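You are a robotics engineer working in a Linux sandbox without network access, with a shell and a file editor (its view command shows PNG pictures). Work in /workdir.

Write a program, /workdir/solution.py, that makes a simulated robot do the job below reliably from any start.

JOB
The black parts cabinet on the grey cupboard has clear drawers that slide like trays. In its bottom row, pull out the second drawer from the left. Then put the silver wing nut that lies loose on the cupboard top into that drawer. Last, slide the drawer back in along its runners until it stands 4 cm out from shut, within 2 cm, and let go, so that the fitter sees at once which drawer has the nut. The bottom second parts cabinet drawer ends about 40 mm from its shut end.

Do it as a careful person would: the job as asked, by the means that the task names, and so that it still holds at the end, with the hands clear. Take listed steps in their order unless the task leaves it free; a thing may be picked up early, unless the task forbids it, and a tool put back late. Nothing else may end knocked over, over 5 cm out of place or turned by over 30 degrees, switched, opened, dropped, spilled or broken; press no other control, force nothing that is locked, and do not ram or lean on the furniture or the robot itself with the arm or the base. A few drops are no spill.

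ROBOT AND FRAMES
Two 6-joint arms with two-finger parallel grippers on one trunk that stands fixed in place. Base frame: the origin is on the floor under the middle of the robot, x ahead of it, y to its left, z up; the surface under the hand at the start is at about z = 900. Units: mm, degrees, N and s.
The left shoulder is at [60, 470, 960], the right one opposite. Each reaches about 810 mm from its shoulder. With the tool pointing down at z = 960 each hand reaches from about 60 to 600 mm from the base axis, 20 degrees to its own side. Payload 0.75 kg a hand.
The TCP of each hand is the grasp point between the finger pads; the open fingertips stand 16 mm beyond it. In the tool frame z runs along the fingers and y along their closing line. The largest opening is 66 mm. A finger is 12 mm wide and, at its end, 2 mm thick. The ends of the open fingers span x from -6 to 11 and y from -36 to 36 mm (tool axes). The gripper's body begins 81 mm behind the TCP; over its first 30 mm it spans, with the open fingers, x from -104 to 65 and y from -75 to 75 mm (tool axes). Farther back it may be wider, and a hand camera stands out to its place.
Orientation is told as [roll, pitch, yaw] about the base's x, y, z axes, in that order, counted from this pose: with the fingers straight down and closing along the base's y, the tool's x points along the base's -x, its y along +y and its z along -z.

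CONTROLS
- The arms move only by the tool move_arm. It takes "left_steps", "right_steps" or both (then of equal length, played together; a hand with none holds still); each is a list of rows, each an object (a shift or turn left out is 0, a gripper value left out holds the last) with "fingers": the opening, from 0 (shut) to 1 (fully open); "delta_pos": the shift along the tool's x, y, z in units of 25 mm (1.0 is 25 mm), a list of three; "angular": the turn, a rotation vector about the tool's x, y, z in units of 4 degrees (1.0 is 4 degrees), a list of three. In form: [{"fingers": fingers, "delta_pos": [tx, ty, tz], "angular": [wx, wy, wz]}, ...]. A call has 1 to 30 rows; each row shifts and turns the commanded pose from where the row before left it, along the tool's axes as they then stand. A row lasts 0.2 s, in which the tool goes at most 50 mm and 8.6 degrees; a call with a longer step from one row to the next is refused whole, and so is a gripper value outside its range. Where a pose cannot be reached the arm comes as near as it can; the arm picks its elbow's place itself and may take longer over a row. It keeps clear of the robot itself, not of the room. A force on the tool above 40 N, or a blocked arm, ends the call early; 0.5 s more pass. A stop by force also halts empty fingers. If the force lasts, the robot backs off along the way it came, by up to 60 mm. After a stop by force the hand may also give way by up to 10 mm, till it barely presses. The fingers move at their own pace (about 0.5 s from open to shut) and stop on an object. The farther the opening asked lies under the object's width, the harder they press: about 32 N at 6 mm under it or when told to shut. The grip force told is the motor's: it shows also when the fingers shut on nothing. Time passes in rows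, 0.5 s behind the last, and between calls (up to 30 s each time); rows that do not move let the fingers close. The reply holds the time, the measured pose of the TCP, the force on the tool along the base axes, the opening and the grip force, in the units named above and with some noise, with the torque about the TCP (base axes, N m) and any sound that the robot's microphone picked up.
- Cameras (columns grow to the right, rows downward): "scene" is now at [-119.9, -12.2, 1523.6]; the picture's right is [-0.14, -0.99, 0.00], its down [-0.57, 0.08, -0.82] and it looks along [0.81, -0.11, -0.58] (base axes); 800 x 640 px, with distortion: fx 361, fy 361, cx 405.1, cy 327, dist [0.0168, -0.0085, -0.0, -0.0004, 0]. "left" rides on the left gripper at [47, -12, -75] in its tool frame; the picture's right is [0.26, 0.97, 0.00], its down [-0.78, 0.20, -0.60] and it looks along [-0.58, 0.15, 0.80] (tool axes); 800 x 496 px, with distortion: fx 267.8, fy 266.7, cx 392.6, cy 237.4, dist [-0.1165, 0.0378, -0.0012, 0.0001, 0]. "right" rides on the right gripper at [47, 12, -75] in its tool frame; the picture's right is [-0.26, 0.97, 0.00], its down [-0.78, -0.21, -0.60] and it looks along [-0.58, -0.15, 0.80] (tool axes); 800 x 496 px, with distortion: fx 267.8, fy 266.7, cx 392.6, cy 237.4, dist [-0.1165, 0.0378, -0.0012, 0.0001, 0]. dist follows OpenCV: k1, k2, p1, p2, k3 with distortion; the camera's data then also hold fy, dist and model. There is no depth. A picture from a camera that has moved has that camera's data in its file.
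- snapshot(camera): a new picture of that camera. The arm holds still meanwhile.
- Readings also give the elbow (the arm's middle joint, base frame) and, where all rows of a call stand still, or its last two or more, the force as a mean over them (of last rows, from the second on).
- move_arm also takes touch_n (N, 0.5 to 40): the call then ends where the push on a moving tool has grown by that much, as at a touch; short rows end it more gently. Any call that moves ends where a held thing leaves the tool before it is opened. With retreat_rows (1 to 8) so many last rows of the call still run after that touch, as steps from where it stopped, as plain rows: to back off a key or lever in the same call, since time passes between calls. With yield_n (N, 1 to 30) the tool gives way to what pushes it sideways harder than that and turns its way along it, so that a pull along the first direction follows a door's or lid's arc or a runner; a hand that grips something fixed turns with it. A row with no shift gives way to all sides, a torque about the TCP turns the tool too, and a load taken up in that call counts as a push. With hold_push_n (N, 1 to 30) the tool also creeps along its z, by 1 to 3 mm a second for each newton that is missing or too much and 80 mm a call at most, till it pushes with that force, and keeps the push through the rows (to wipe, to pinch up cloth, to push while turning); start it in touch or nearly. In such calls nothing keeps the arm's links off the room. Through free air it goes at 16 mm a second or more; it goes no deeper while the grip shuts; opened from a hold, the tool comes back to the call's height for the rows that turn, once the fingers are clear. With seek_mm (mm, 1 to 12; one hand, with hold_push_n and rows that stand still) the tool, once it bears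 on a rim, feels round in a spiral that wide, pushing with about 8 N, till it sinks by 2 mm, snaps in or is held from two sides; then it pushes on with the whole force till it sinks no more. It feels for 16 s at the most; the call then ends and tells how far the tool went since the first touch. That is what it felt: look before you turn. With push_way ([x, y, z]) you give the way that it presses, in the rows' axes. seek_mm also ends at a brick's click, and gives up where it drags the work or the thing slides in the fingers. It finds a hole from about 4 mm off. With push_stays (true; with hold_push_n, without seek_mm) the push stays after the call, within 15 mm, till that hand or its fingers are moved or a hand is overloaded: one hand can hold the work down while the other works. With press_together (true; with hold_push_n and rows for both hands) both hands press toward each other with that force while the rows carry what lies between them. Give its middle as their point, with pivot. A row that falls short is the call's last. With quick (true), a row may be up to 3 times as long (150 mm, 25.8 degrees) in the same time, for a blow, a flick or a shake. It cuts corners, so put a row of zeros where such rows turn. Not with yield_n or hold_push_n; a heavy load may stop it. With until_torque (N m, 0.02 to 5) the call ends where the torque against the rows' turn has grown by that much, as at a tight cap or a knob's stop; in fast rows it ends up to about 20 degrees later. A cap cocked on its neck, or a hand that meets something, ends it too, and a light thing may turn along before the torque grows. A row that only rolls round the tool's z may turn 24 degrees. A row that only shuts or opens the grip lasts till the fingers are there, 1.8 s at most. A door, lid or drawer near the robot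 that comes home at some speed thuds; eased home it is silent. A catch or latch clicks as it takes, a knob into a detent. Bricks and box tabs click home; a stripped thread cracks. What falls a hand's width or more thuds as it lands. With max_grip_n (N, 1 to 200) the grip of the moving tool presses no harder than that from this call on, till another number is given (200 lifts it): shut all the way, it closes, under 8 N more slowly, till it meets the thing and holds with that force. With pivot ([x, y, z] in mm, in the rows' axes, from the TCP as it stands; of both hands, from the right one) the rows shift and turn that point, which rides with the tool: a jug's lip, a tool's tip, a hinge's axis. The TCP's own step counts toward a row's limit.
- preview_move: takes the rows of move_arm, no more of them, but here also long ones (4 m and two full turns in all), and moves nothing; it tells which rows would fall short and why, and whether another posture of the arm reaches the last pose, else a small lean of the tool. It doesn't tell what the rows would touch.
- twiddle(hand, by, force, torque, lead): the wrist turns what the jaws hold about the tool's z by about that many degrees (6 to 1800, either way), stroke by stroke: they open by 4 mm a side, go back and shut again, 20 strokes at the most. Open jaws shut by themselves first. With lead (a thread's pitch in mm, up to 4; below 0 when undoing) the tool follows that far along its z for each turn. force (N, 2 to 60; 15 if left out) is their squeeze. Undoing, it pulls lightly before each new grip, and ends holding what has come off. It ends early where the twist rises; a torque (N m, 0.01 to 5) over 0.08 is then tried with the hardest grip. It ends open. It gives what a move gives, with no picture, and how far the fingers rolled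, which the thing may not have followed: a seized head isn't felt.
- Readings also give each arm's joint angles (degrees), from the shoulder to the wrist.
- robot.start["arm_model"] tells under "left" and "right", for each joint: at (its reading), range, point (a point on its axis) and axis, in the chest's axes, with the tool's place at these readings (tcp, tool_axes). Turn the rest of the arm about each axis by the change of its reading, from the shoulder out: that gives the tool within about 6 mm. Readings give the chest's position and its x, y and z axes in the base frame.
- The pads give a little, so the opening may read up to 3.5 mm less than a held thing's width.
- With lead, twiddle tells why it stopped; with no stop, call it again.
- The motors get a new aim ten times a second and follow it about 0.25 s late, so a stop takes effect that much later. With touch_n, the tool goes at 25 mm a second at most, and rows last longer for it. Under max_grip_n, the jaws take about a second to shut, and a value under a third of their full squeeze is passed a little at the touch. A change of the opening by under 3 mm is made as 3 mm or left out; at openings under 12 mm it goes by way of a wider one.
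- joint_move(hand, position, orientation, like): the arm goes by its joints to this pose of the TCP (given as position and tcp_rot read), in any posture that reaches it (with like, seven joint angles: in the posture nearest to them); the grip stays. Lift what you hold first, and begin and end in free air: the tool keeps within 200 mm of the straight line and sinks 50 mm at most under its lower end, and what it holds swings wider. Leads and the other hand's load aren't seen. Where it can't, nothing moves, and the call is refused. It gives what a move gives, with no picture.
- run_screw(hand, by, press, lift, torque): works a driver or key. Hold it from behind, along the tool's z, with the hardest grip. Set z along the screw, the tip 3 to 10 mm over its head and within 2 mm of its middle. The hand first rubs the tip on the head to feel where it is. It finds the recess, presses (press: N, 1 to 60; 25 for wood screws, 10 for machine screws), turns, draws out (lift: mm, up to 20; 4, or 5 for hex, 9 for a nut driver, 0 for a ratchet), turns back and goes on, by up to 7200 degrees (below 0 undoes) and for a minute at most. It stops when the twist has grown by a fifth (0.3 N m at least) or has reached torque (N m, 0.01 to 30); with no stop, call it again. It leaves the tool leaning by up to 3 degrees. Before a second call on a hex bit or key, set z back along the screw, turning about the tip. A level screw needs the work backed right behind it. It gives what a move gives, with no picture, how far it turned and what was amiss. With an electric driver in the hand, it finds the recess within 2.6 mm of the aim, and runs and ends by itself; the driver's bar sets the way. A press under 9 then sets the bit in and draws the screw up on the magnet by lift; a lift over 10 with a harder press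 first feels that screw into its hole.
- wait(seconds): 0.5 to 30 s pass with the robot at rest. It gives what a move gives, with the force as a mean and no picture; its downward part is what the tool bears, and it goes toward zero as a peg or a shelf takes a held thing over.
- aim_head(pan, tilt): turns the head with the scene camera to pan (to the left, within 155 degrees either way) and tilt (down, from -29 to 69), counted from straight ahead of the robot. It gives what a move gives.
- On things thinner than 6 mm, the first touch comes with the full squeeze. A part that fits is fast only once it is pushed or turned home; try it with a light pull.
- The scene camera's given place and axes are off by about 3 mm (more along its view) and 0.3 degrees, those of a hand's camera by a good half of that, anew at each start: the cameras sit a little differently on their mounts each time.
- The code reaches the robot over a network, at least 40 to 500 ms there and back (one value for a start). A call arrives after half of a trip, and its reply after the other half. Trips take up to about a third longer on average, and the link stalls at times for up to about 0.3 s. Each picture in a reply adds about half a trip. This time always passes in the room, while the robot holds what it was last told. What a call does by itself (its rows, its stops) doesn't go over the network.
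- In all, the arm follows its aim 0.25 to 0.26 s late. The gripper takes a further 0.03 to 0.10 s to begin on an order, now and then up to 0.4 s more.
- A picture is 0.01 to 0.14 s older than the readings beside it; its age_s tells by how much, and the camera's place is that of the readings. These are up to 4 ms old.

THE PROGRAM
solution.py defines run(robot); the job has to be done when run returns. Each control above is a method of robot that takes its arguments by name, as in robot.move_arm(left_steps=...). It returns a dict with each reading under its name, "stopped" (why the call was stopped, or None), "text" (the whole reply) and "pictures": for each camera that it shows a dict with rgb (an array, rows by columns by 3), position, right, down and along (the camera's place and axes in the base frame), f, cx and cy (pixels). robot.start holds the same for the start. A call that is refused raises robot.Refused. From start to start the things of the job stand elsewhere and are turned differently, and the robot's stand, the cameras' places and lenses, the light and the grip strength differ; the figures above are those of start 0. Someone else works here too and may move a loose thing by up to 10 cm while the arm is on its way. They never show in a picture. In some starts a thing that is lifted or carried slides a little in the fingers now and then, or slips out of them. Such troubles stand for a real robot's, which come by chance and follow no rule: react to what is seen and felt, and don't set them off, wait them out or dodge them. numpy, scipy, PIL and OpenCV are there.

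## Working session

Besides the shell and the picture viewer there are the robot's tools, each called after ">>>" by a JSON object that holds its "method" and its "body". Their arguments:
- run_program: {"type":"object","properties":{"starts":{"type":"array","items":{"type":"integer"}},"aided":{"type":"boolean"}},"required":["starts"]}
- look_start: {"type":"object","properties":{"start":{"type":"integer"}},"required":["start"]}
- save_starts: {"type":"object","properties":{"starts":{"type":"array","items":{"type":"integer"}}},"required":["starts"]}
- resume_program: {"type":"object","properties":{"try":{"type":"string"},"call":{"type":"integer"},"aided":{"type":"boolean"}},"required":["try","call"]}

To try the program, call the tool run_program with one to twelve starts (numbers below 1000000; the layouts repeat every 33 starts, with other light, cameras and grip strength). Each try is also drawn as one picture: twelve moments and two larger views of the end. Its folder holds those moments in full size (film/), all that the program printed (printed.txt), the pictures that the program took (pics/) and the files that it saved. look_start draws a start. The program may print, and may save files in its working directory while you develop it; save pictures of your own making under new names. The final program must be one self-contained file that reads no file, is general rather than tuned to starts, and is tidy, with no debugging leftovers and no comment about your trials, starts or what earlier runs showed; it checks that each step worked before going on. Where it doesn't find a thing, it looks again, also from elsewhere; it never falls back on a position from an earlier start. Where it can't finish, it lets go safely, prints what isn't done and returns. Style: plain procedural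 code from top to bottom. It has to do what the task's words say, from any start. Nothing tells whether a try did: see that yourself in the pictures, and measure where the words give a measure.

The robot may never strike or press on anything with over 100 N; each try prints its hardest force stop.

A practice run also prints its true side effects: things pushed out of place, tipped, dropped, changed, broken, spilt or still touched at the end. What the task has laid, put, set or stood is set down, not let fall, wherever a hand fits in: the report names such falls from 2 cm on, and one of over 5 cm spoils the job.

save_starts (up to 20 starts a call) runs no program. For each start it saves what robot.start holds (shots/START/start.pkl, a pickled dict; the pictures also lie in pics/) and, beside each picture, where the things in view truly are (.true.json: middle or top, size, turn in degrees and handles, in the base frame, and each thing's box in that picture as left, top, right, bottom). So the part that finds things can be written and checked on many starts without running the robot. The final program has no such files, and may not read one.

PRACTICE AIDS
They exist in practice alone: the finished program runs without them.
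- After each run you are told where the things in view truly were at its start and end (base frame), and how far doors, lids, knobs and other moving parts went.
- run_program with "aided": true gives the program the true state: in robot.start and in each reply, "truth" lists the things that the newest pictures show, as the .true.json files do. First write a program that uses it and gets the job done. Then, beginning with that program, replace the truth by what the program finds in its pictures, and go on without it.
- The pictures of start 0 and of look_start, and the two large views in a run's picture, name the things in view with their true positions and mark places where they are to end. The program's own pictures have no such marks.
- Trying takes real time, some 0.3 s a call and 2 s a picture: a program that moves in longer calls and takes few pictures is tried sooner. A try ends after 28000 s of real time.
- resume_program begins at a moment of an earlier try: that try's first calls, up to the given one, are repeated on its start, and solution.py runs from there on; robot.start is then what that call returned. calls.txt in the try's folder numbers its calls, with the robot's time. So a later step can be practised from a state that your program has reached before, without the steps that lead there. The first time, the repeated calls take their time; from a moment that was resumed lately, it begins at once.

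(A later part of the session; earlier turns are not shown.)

View /workdir/pics/z.png

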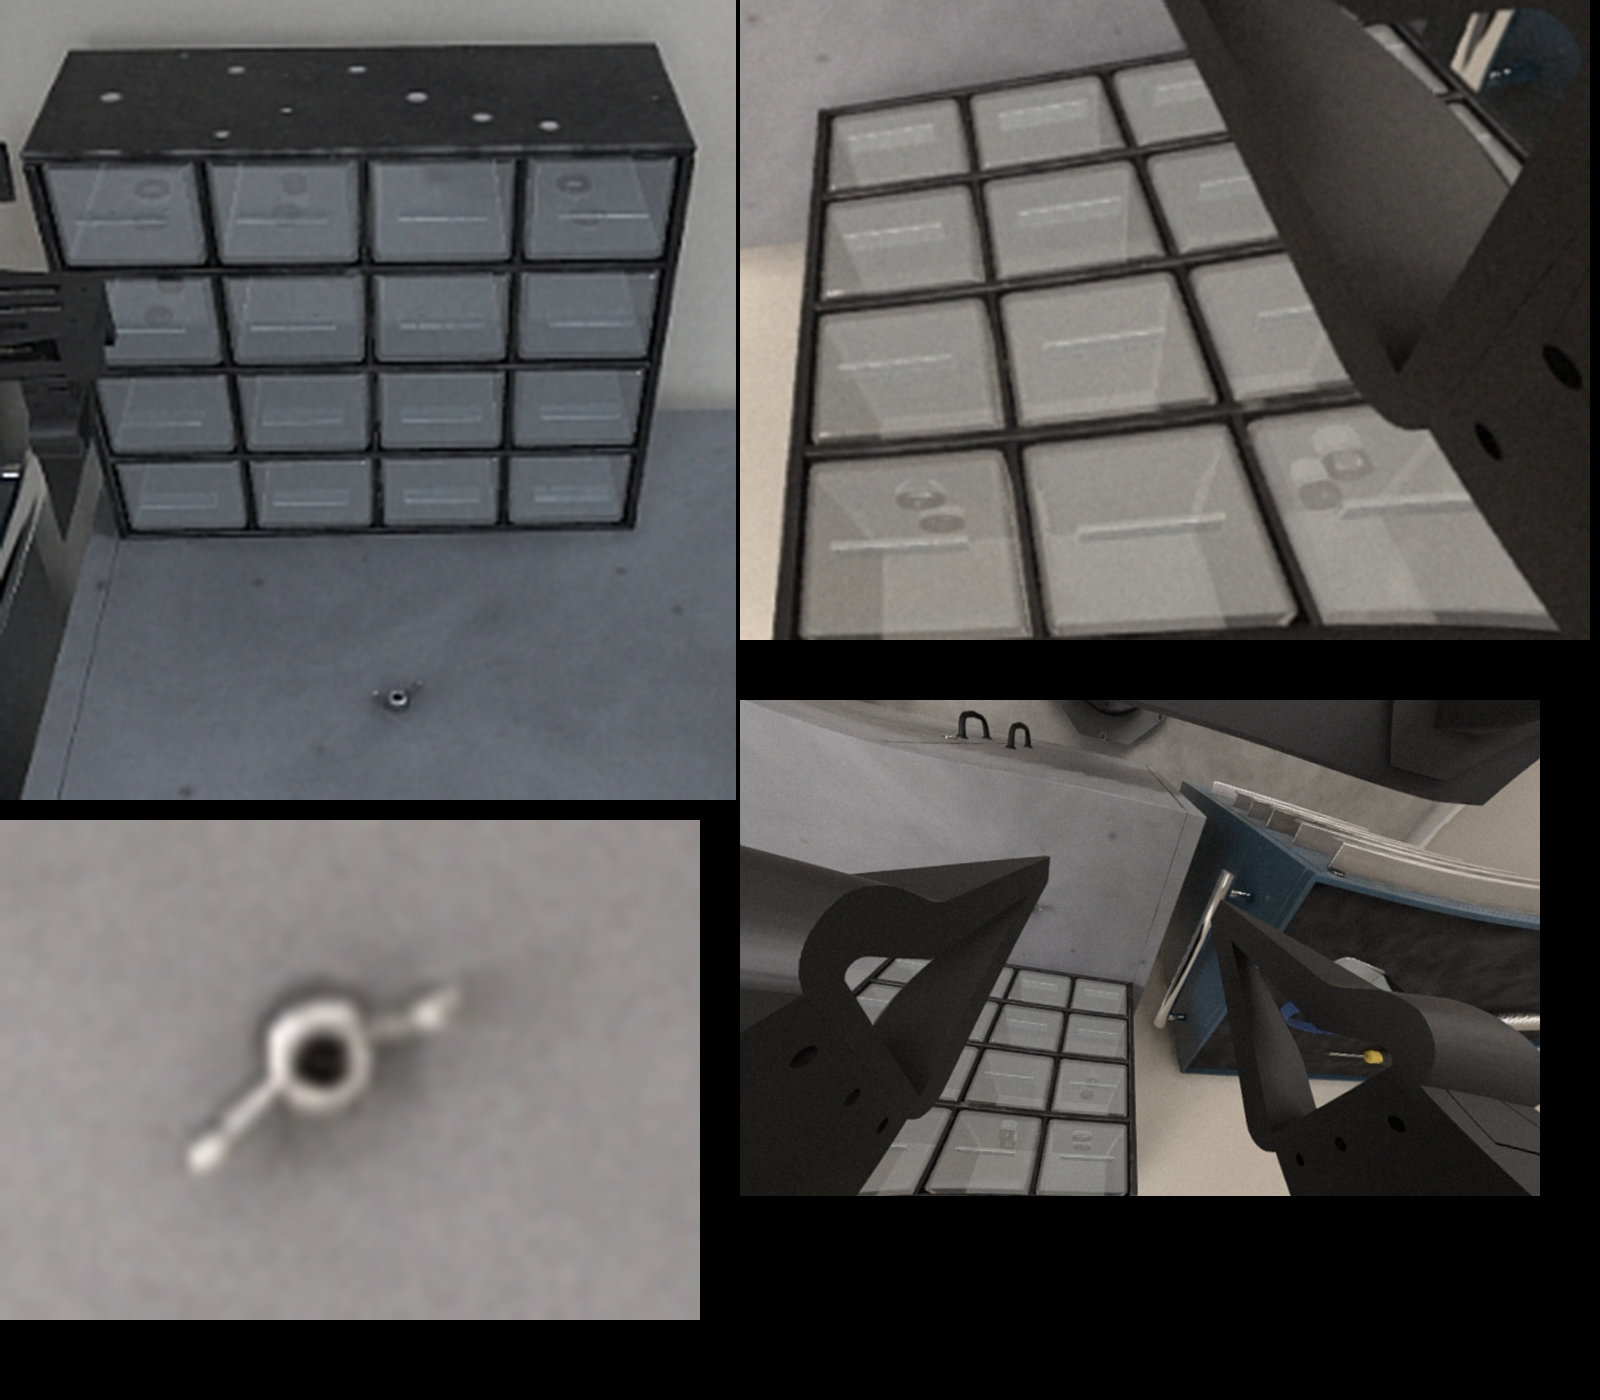

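```bash
cd /workdir; cat > solution.py <<'E'
import numpy as np, pickle, time
from scipy.spatial.transform import Rotation as Rot
R0=np.diag([-1.,1,-1])
def rmat(rpy): return Rot.from_euler('xyz',rpy,degrees=True).as_matrix()@R0
def run(robot):
    st={'r':robot.start}
    cmd={h:(np.array(robot.start[h+'_position']),rmat(robot.start[h+'_tcp_rot'])) for h in('left','right')}
    log=[]
    def go(h,p,rpy,f=None,step=30,**kw):
        p=np.array(p,float);R=rmat(rpy)
        p0,Ra=cmd[h]
        w=Rot.from_matrix(Ra.T@R).as_rotvec()
        n=int(max(1,np.ceil(np.linalg.norm(p-p0)/step),np.ceil(np.degrees(np.linalg.norm(w))/6)))
        rows=[]
        for i in range(n):
            Ri=Ra@Rot.from_rotvec(w*i/n).as_matrix()
            row={'delta_pos':(Ri.T@(p-p0)/n/25).tolist(),'angular':(np.degrees(w)/n/4).tolist()}
            if f is not None: row['fingers']=f
            rows.append(row)
        t=time.time()
        r=robot.move_arm(**{h+'_steps':rows},**kw)
        cmd[h]=(p,R); log.append(r)
        print(h,'cmd',p,rpy,'got',r[h+'_position'],r[h+'_tcp_rot'],r[h+'_ft_force'],r[h+'_joint angles'],r['stopped'],list(r['pictures']),r['time'],round(time.time()-t,1))
        return r
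    def snap(c):
        r=robot.snapshot(camera=c); log.append(r); return r
    print(dir(robot))
    r=go('left',[300,300,1155],[0,0,0]); print(r['text'])
    r=go('left',[300,300,1155],[0,0,0])
    r=go('left',[300,300,1155],[0,0,0])
    r=robot.aim_head(pan=5,tilt=40); print(r['text'][-300:],list(r['pictures']))
    r=snap('scene'); print(r['text'][-300:])
    print(robot.preview_move(left_steps=[{'delta_pos':[-20,0,0]}])['text'])
    go('left',[430,68,1080],[0,-60,0])
    snap('left')
    go('left',[470,68,1000],[0,-60,0])
    snap('left')
    go('left',[510,68,985],[0,-60,0])
    snap('left')
    go('right',[330,-200,1130],[0,-30,70])
    snap('right')
    go('right',[400,-150,1100],[0,-20,70])
    snap('right')
    snap('scene')
    go('left',[510,68,965],[0,-60,0])
    snap('left')
    go('left',[510,38,965],[0,-60,0])
    snap('left')
    pickle.dump(log,open('log.pkl','wb'))
E
```

```text
(no output)
```

>>> {"method": "run_program", "body": {"starts": [1], "aided": true}}

```text
start 1: the program ran to its end; ended at 17 s after 21 calls; force stops 0; side effects: none; picture: runs/004_start1/film.png
truly, at the start (base frame, mm): bottom second parts cabinet drawer middle [638.0, 68.0, 929.0], slid to 0.0 (shut 0.0, open 125.0); wing nut middle [389.0, 6.0, 910.0], turned 107.0 degrees; measuring jug middle [356.0, -350.0, 972.0], turned -70.0 degrees; washer middle [614.0, 162.0, 1132.0], turned -76.0 degrees; nut middle [614.0, 169.0, 1062.0], turned -57.0 degrees; nut middle [614.0, 72.0, 1135.0], turned -74.0 degrees; top left parts cabinet drawer middle [638.0, 166.0, 1148.0], slid to 0.0 (shut 0.0, open 125.0); second left parts cabinet drawer middle [638.0, 166.0, 1075.0], slid to 0.0 (shut 0.0, open 125.0); top second parts cabinet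 drawer middle [638.0, 68.0, 1148.0], slid to 0.0 (shut 0.0, open 125.0); washer middle [659.0, 167.0, 1132.0], turned -64.0 degrees; second second parts cabinet drawer middle [638.0, 68.0, 1075.0], slid to 0.0 (shut 0.0, open 125.0); third left parts cabinet drawer middle [638.0, 166.0, 1002.0], slid to 0.0 (shut 0.0, open 125.0); nut middle [660.0, 166.0, 1062.0], turned -25.0 degrees; nut middle [659.0, 69.0, 1135.0], turned -55.0 degrees; third second parts cabinet drawer middle [638.0, 68.0, 1002.0], slid to 0.0 (shut 0.0, open 125.0); safety goggles middle [468.0, 530.0, 997.0], turned -100.0 degrees
truly, at the end (base frame, mm): bottom second parts cabinet drawer middle [638.0, 68.0, 929.0], slid to 0.0 (shut 0.0, open 125.0); wing nut middle [389.0, 6.0, 910.0], turned 107.0 degrees; bottom second parts cabinet drawer inside top [640.0, 68.0, 912.0], turned -90.0 degrees; third second parts cabinet drawer middle [638.0, 68.0, 1002.0], slid to 0.0 (shut 0.0, open 125.0); bottom third parts cabinet drawer middle [638.0, -29.0, 929.0], slid to 0.0 (shut 0.0, open 125.0); third third parts cabinet drawer middle [638.0, -29.0, 1002.0], slid to 0.0 (shut 0.0, open 125.0); second second parts cabinet drawer middle [638.0, 68.0, 1075.0], slid to 0.0 (shut 0.0, open 125.0); bottom left parts cabinet drawer middle [638.0, 166.0, 929.0], slid to 0.0 (shut 0.0, open 125.0); third left parts cabinet drawer middle [638.0, 166.0, 1002.0], slid to 0.0 (shut 0.0, open 125.0); second third parts cabinet drawer middle [638.0, -29.0, 1075.0], slid to 0.0 (shut 0.0, open 125.0); nut middle [614.0, 169.0, 1062.0], turned -57.0 degrees; nut middle [614.0, 72.0, 1135.0], turned -74.0 degrees; second left parts cabinet drawer middle [638.0, 166.0, 1075.0], slid to 0.0 (shut 0.0, open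 125.0); bottom right parts cabinet drawer middle [638.0, -125.0, 929.0], slid to 0.0 (shut 0.0, open 125.0); third right parts cabinet drawer middle [638.0, -125.0, 1002.0], slid to 0.0 (shut 0.0, open 125.0); nut middle [660.0, 166.0, 1062.0], turned -25.0 degrees
truly, parts that move: bottom second parts cabinet drawer slides from 0 (shut) to 125 (open) mm: 0 at the start, 0 to 0 on the way, 0 at the end; top left parts cabinet drawer slides from 0 (shut) to 125 (open) mm: 0 at the start, 0 to 0 on the way, 0 at the end; second left parts cabinet drawer slides from 0 (shut) to 125 (open) mm: 0 at the start, 0 to 0 on the way, 0 at the end; top second parts cabinet drawer slides from 0 (shut) to 125 (open) mm: 0 at the start, 0 to 0 on the way, 0 at the end; second second parts cabinet drawer slides from 0 (shut) to 125 (open) mm: 0 at the start, 0 to 0 on the way, 0 at the end; third left parts cabinet drawer slides from 0 (shut) to 125 (open) mm: 0 at the start, 0 to 0 on the way, 0 at the end; third second parts cabinet drawer slides from 0 (shut) to 125 (open) mm: 0 at the start, 0 to 0 on the way, 0 at the end; bottom left parts cabinet drawer slides from 0 (shut) to 125 (open) mm: 0 at the start, 0 to 0 on the way, 0 at the end
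35.4, -8.8, 0.0, 82.1, 0.1, 107.5, 35.5]
left_elbow: [71.0, 462.0, 1266.0]
right_position: [300.5, -470.1, 1158.4]
right_tcp_rot: [0.1, 0.4, 0.1]
right_ft_force: [-0.8, -0.5, -1.0]
right_torque: [0.01, -0.23, -0.03]
right_finger_gap: 65.9
right_grasp_force: 0.0
right_joint angles: [0.0, -19.2, 0.0, 90.7, 0.1, 108.9, -0.2]
right_elbow: [17.1, -469.9, 1263.1]
left joints allow a turn about the tool's z of: [210.0, -140.0]
chest position: [-0.0, -0.1, 960.2]
chest axes: [[1.0, 0.0, 0.0], [0.0, 1.0, 0.0], [0.0, 0.0, 1.0]]
head pan, tilt: [-1.1, 47.1]
left cmd [ 300.  300. 1155.] [0, 0, 0] got [303.0, 298.1, 1151.6] [0.4, 0.7, 0.2] [11.2, -10.5, 11.4] [35.2, -8.9, 0.0, 82.2, 0.1, 107.4, 35.4] None [] 2.2 1.2
left cmd [ 300.  300. 1155.] [0, 0, 0] got [302.9, 298.2, 1151.5] [0.4, 0.7, 0.2] [11.5, -8.7, 11.1] [35.2, -8.9, 0.0, 82.3, 0.1, 107.4, 35.4] None [] 3.1 0.9
torque: [0.03, -0.23, -0.04]
right_finger_gap: 65.9
right_grasp_force: 0.0
right_joint angles: [0.0, -19.2, 0.0, 90.7, 0.1, 109.0, -0.2]
right_elbow: [17.1, -469.9, 1263.1]
chest position: [-0.0, -0.1, 960.2]
chest axes: [[1.0, 0.0, 0.0], [0.0, 1.0, 0.0], [0.0, 0.0, 1.0]]
head pan, tilt: [5.0, 39.9] []
taken
left hand would fall short: row 1 (row 1: joint 5 at its end (1 is at the shoulder); short by 315.0 mm and 0.0 degrees; no clear posture reaches the last pose from here)
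left cmd [ 430.   68. 1080.] [0, -60, 0] got [427.3, 71.9, 1080.1] [0.0, -59.6, 0.4] [-7.1, 14.1, -3.9] [64.0, 17.7, 0.0, 81.3, -60.4, 63.4, 84.7] None [] 7.4 2.4
left cmd [ 470.   68. 1000.] [0, -60, 0] got [467.0, 68.5, 1007.1] [-1.8, -60.3, 1.7] [1.3, -3.9, 6.3] [59.8, 25.1, 0.0, 84.5, -66.9, 54.4, 94.7] None [] 8.8 1.6
left cmd [510.  68. 985.] [0, -60, 0] got [506.1, 70.4, 984.5] [-0.5, -59.8, 0.7] [-11.1, 15.8, 0.4] [55.6, 30.4, 0.0, 79.9, -66.9, 51.0, 92.7] None [] 10.1 1.1
right cmd [ 330. -200. 1130.] [0, -30, 70] got [328.0, -203.9, 1127.6] [-0.2, -29.1, 69.5] [-8.6, -6.5, -6.7] [37.0, -12.3, 0.0, 95.3, 15.7, 72.4, -34.0] None [] 13.5 4.7
right cmd [ 400. -150. 1100.] [0, -20, 70] got [396.0, -152.5, 1097.9] [-0.3, -19.7, 70.1] [-12.1, -11.1, -9.7] [39.2, 8.9, 0.0, 73.7, 9.9, 80.4, -31.1] None [] 15.1 1.7
left cmd [510.  68. 965.] [0, -60, 0] got [509.0, 67.3, 970.6] [-1.8, -60.3, 1.8] [1.9, -4.0, 5.9] [55.6, 32.0, 0.0, 80.1, -69.1, 49.8, 95.9] None [] 16.3 1.4
left cmd [510.  38. 965.] [0, -60, 0] got [507.8, 40.9, 964.4] [-0.4, -60.0, 0.3] [-11.6, 18.1, -0.9] [57.3, 36.7, 0.0, 73.0, -66.7, 52.4, 92.8] None [] 17.3 1.0
```

```bash
cd /workdir; ls runs/004_start1 runs/004_start1/pics; head -c 1800 runs/004_start1/printed.txt; cat runs/004_start1/calls.txt | cut -c1-150; cat > mont.py <<'E'
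import sys
from PIL import Image
# usage: mont.py out cols scale files...
out,cols,sc=sys.argv[1],int(sys.argv[2]),float(sys.argv[3]); fs=sys.argv[4:]
ims=[Image.open(f).convert('RGB') for f in fs]
ims=[i.resize((int(i.width*sc),int(i.height*sc)),Image.LANCZOS) for i in ims]
w=max(i.width for i in ims);h=max(i.height for i in ims)
W=Image.new('RGB',(cols*w,((len(ims)+cols-1)//cols)*h))
for k,i in enumerate(ims): W.paste(i,((k%cols)*w,(k//cols)*h))
W.save(out)
E
python3 mont.py pics/z.png 2 1 $(ls runs/004_start1/pics/*_left.png runs/004_start1/pics/*_right.png | grep -v 000_)
```

```text
runs/004_start1:
calls.txt
film
film.png
log.pkl
pics
printed.txt
solution.py

runs/004_start1/pics:
000_left.json
000_left.png
000_right.json
000_right.png
000_scene.json
000_scene.png
005_scene.json
005_scene.png
008_left.json
008_left.png
010_left.json
010_left.png
013_left.json
013_left.png
015_right.json
015_right.png
017_right.json
017_right.png
019_scene.json
019_scene.png
021_left.json
021_left.png
023_left.json
023_left.png
['Refused', '__class__', '__delattr__', '__dict__', '__dir__', '__doc__', '__eq__', '__firstlineno__', '__format__', '__ge__', '__getattr__', '__getattribute__', '__getstate__', '__gt__', '__hash__', '__init__', '__init_subclass__', '__le__', '__lt__', '__module__', '__ne__', '__new__', '__reduce__', '__reduce_ex__', '__repr__', '__setattr__', '__sizeof__', '__static_attributes__', '__str__', '__subclasshook__', '__weakref__', '_answer', '_n', 'start']
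left cmd [ 300.  300. 1155.] [0, 0, 0] got [302.4, 297.4, 1152.1] [0.3, 0.7, 0.2] [10.2, -9.1, 12.0] [35.4, -8.8, 0.0, 82.1, 0.1, 107.5, 35.5] None [] 1.4 2.4
time: 1.4
left_position: [302.4, 297.4, 1152.1]
left_tcp_rot: [0.3, 0.7, 0.2]
left_ft_force: [10.2, -9.1, 12.0]
left_torque: [0.21, 0.3, 0.06]
left_finger_gap: 65.9
left_grasp_force: 0.0
left_joint angles: [35.4, -8.8, 0.0, 82.1, 0.1, 107.5, 35.5]
left_elbow: [71.0, 462.0, 1266.0]
right_position: [300.5, -470.1, 1158.4]
right_tcp_rot: [0.1, 0.4, 0.1]
right_ft_force: [-0.8, -0.5, -1.0]
right_torque: [0.01, -0.23, -0.03]
right_finger_gap: 65.9
right_grasp_force: 0.0
right_joint angles: [0.0, -19.2, 0.0, 90.7, 0.1, 108.9, -0.2]
right_elbow: [17.1, -469.9, 1263.1]
left joints allow a turn about the tool's z of: [210.0, -140.0]
chest position: [-0.0, -0.1, 960.2]
chest axes: [[1.0, 0.0, 0.0], [0.0, 1.0, 0.0], [0.0, 0.0, 1.0]]
head pan, tilt: [-1.1, 47.1]
left cmd [ 300.  300. 1155.] [0, 0, 0] got [303.0, 298.1, 1151.6] [0.4, 0.7, 0.2] [11.2, -10.5, 11.4] [35.2, -8.9, 0.0, 82.2, 0.1, 107.4, 35.4] None [] 2.2 1.2
left cmd [ 300.  300. 1155.] [0, 0, 0] got [302.9, 298.2, 1151.5] [0.4, 0.7, 0.2] [11.5, -8.7, 11.1] [35.2, -8.9, 0.0, 82.3, 0.1, 107.4, 35.4] None [] 3.1 0.9
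torque: [0.03, -0.23, -0.04]
right_finger_gap: 65.9
right_grasp_force: 0.0
right_joint angles: [0.0, -19.1 1.4 s move_arm
2 2.2 s move_arm
3 3.1 s move_arm
4 4.3 s aim_head
5 4.4 s snapshot
6 4.6 s preview_move
7 7.4 s move_arm
8 7.6 s snapshot
9 8.8 s move_arm
10 9.0 s snapshot
11 10.1 s move_arm
12 10.2 s snapshot
13 13.5 s move_arm
14 13.6 s snapshot
15 15.1 s move_arm
16 15.2 s snapshot
17 15.4 s snapshot
18 16.3 s move_arm
19 16.4 s snapshot
20 17.3 s move_arm
21 17.4 s snapshot
```

View /workdir/pics/z.png

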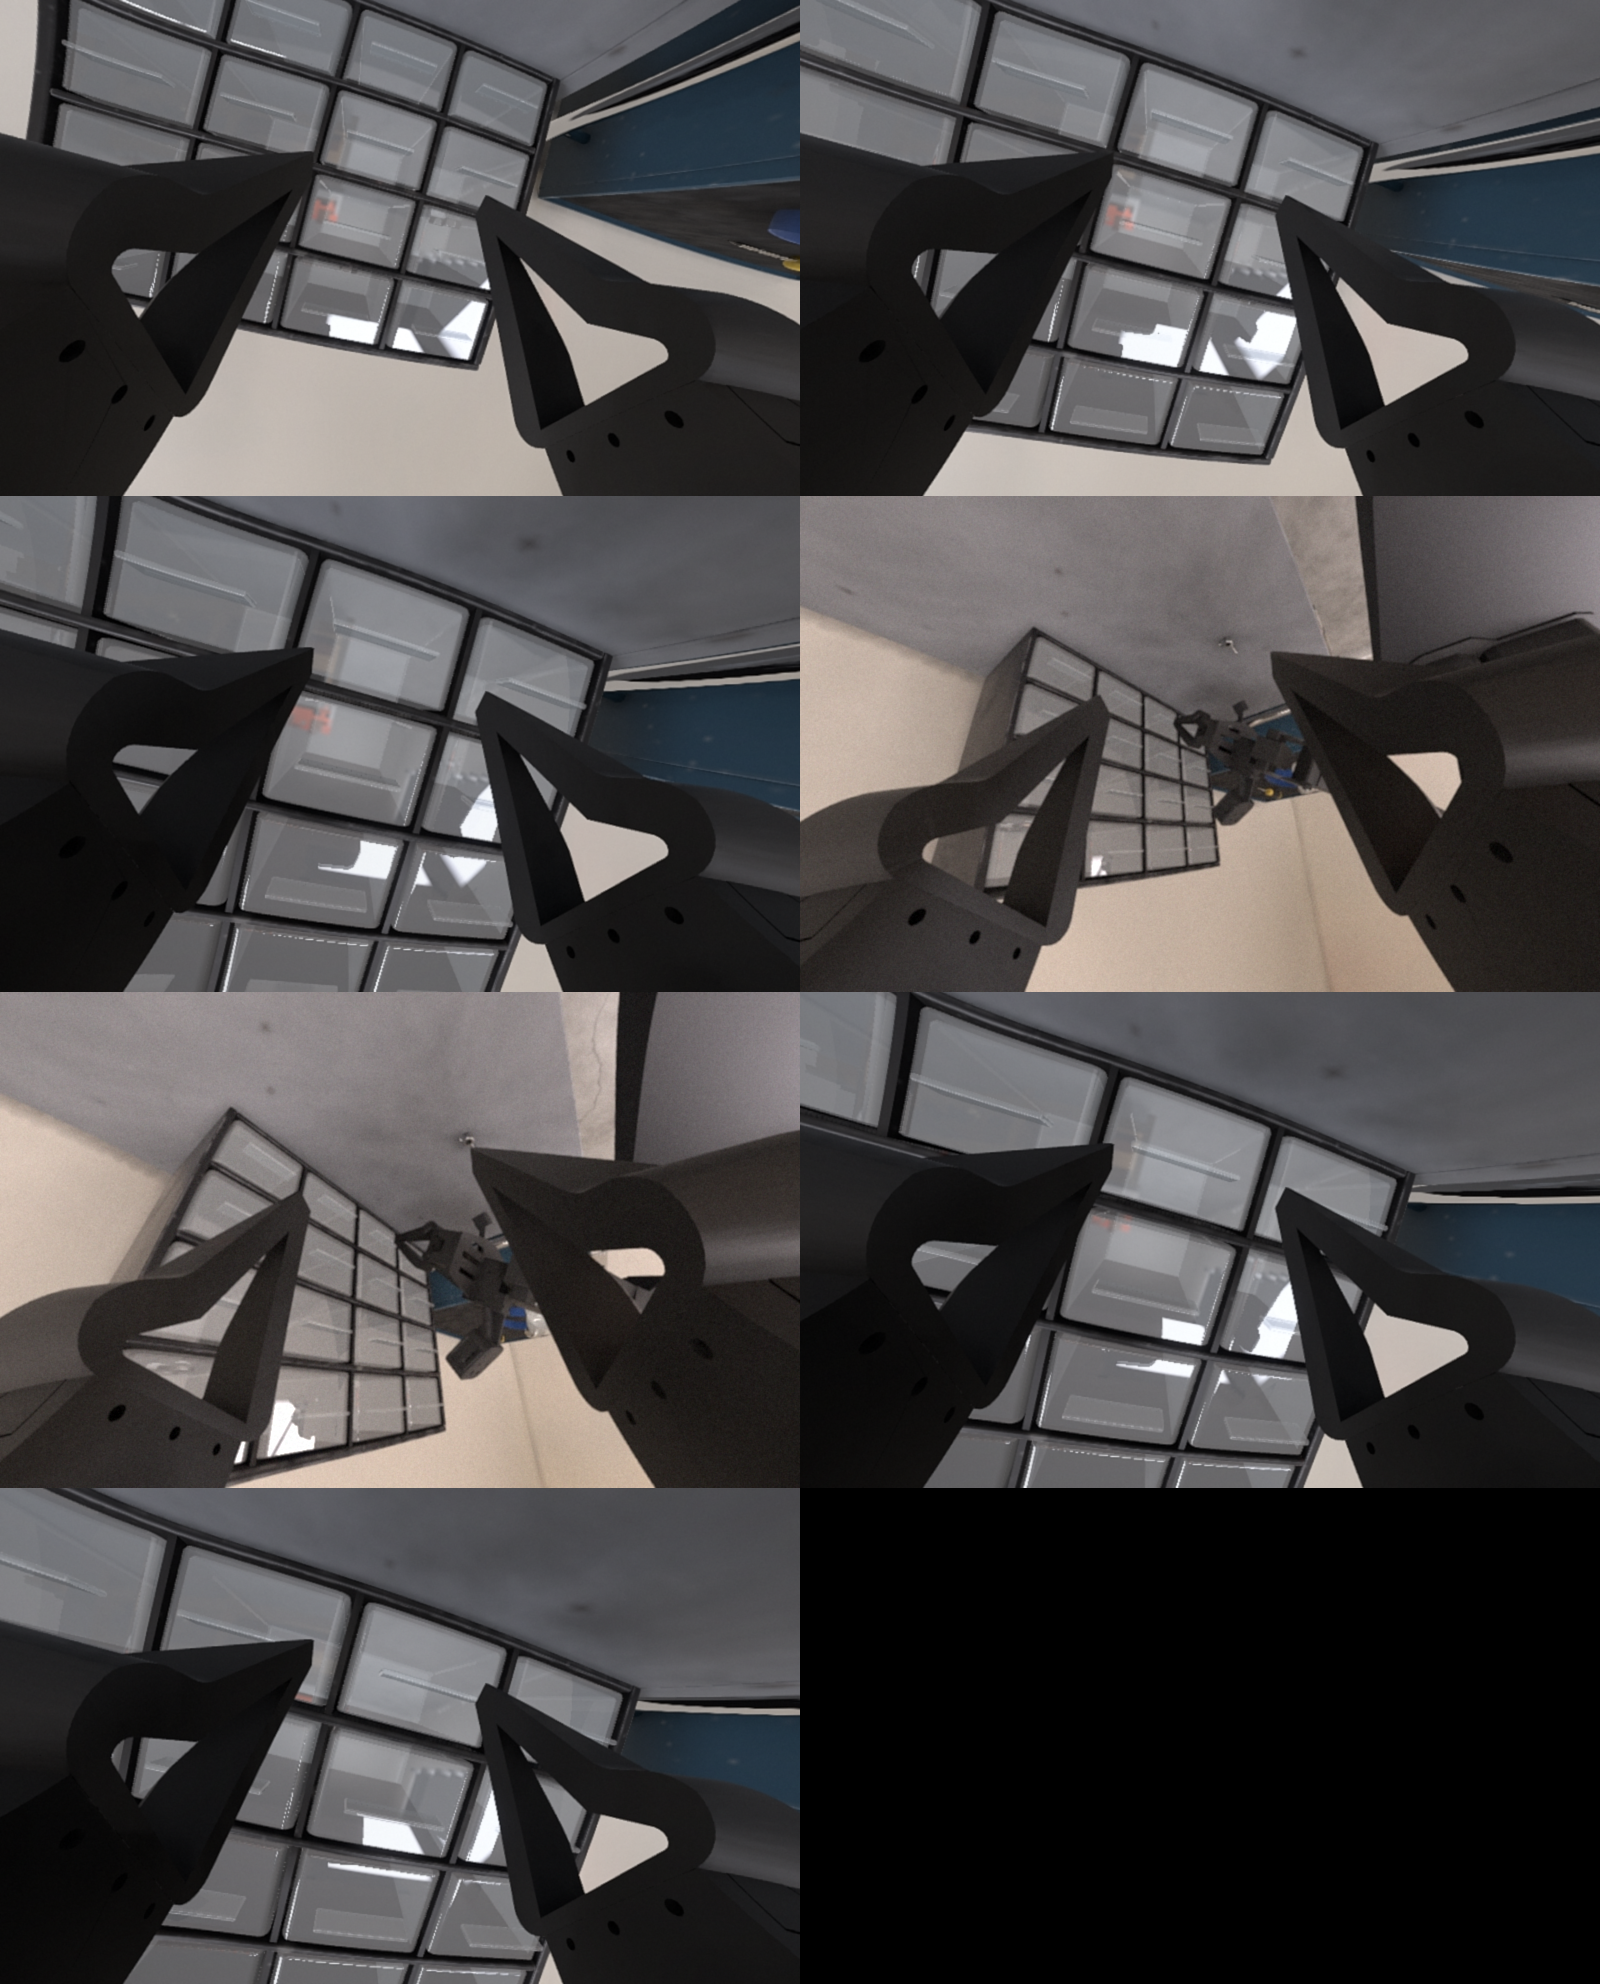

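```bash
cd /workdir; python3 -c "
from PIL import Image, ImageOps
W=Image.new('RGB',(1600,1300))
W.paste(ImageOps.autocontrast(Image.open('runs/004_start1/pics/021_left.png').crop((270,40,530,360)).rotate(180)).resize((780,960),Image.LANCZOS),(0,0))
W.paste(Image.open('runs/004_start1/pics/017_right.png').crop((380,190,580,410)).rotate(180).point(lambda v:255*(v/255)**0.55).resize((800,880),Image.LANCZOS),(800,0))
W.paste(ImageOps.autocontrast(Image.open('runs/004_start1/pics/017_right.png').crop((140,100,340,300)).rotate(180)).resize((420,420),Image.LANCZOS),(800,880))
W.paste(Image.open('runs/004_start1/pics/019_scene.png').crop((150,150,650,400)).resize((680,340),Image.LANCZOS),(0,960))
W.save('pics/z.png')
"
```

```text
(no output)
```

View /workdir/pics/z.png

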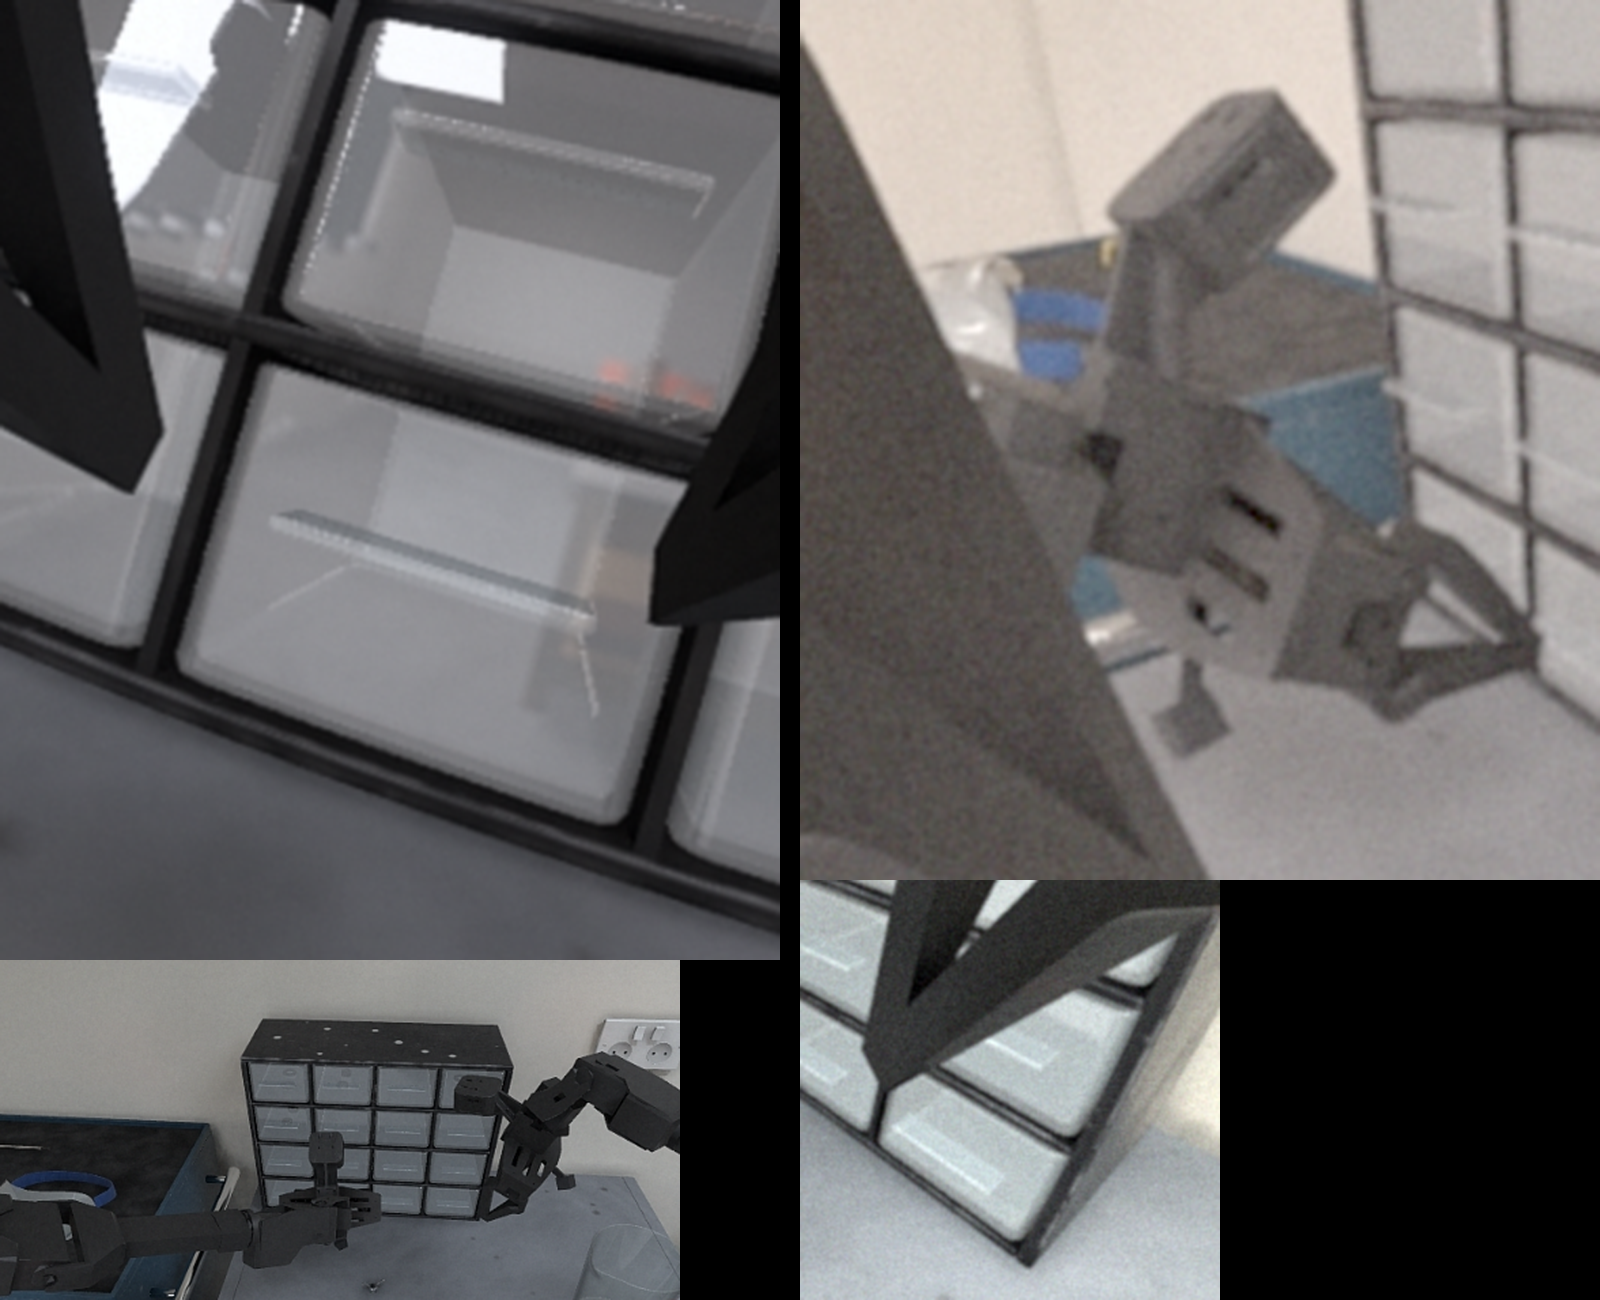

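```bash
cd /workdir; cat > xlib.py <<'E'
import numpy as np, pickle, time
from scipy.spatial.transform import Rotation as Rot
R0=np.diag([-1.,1,-1])
def rmat(rpy): return Rot.from_euler('xyz',rpy,degrees=True).as_matrix()@R0
class X:
    def __init__(s,robot):
        s.robot=robot; s.log=[('start',robot.start)]
        s.cmd={h:(np.array(robot.start[h+'_position']),rmat(robot.start[h+'_tcp_rot'])) for h in('left','right')}
    def go(s,h,p,rpy,f=None,step=30,**kw):
        p=np.array(p,float);R=rmat(rpy) if np.ndim(rpy)==1 else rpy
        p0,Ra=s.cmd[h]
        w=Rot.from_matrix(Ra.T@R).as_rotvec()
        n=int(max(1,np.ceil(np.linalg.norm(p-p0)/step),np.ceil(np.degrees(np.linalg.norm(w))/6)))
        rows=[]
        for i in range(n):
            Ri=Ra@Rot.from_rotvec(w*i/n).as_matrix()
            row={'delta_pos':(Ri.T@(p-p0)/n/25).tolist(),'angular':(np.degrees(w)/n/4).tolist()}
            if f is not None: row['fingers']=f
            rows.append(row)
        r=s.robot.move_arm(**{h+'_steps':rows},**kw)
        s.cmd[h]=(p,R); s.log.append((('go',h,p,R),r))
        print(h,'cmd',p.round(1),'got',r[h+'_position'],r[h+'_tcp_rot'],r[h+'_ft_force'],r[h+'_joint angles'],r[h+'_finger_gap'],r['stopped'])
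        return r
    def snap(s,c):
        r=s.robot.snapshot(camera=c); s.log.append((('snap',c),r)); return r
    def save(s): pickle.dump(s.log,open('log.pkl','wb'))
def truth(r,name):
    T=r['truth']
    if isinstance(T,dict): T=T['things']
    for t in T:
        if t['name']==name: return t
E
cat > solution.py <<'E'
import sys; sys.path.insert(0,'/workdir')
from xlib import *
def run(robot):
    x=X(robot); go=x.go; snap=x.snap
    go('left',[300,470,1200],[0,0,0]); go('right',[300,-470,1200],[0,0,0])
    robot.aim_head(pan=0,tilt=42); r=snap('scene')
    H=np.array(truth(r,'bottom second parts cabinet drawer')['handles'][0]); N=np.array(truth(r,'wing nut')['centre'])
    print(H,N)
    for h,s in(('left',1),('right',-1)):
        go(h,[330,s*250,1150],[0,-30,0])
        for d,rpy in [([-150,0,130],[0,-50,0]),([-100,0,60],[0,-60,0]),([-50,0,30],[0,-60,0]),([-50,0,15],[0,-60,0]),([-120,0,15],[0,-60,0]),([-120,0,100],[0,-35,0]),([-120,0,100],[0,-35,-s*35])]:
            go(h,H+d,rpy); snap(h)
        for d,rpy in [([-10,s*10,120],[0,-20,-s*40]),([-10,s*10,70],[0,-20,-s*40]),([0,0,40],[0,-20,-s*40]),([0,0,50],[0,-25,0])]:
            go(h,N+d,rpy); snap(h)
        go(h,[330,s*250,1150],[0,-30,0]); go(h,[300,s*470,1200],[0,0,0])
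    if H[1]==68:
        go('left',[380,100,1130],[0,0,0]); go('right',[380,-120,1200],[0,-30,60]); go('right',[380,-70,1180],[0,-52,85]); snap('right')
        go('left',[380,100,1130],[0,0,-90]); snap('right')
        go('left',[380,100,1130],[0,0,-90],f=0.18);go('left',[380,100,1130],[0,0,-90],f=0.18); snap('right'); snap('left')
        go('left',[380,100,1130],[0,0,-180]); snap('right')
        go('left',[380,100,1130],[0,0,-180],f=0);go('left',[380,100,1130],[0,0,-180],f=0); snap('left')
        go('left',[380,100,1130],[0,0,-180],f=0.5);go('left',[380,100,1130],[0,0,-180],f=0.5); snap('left')
    x.save()
E
```

```text
(no output)
```

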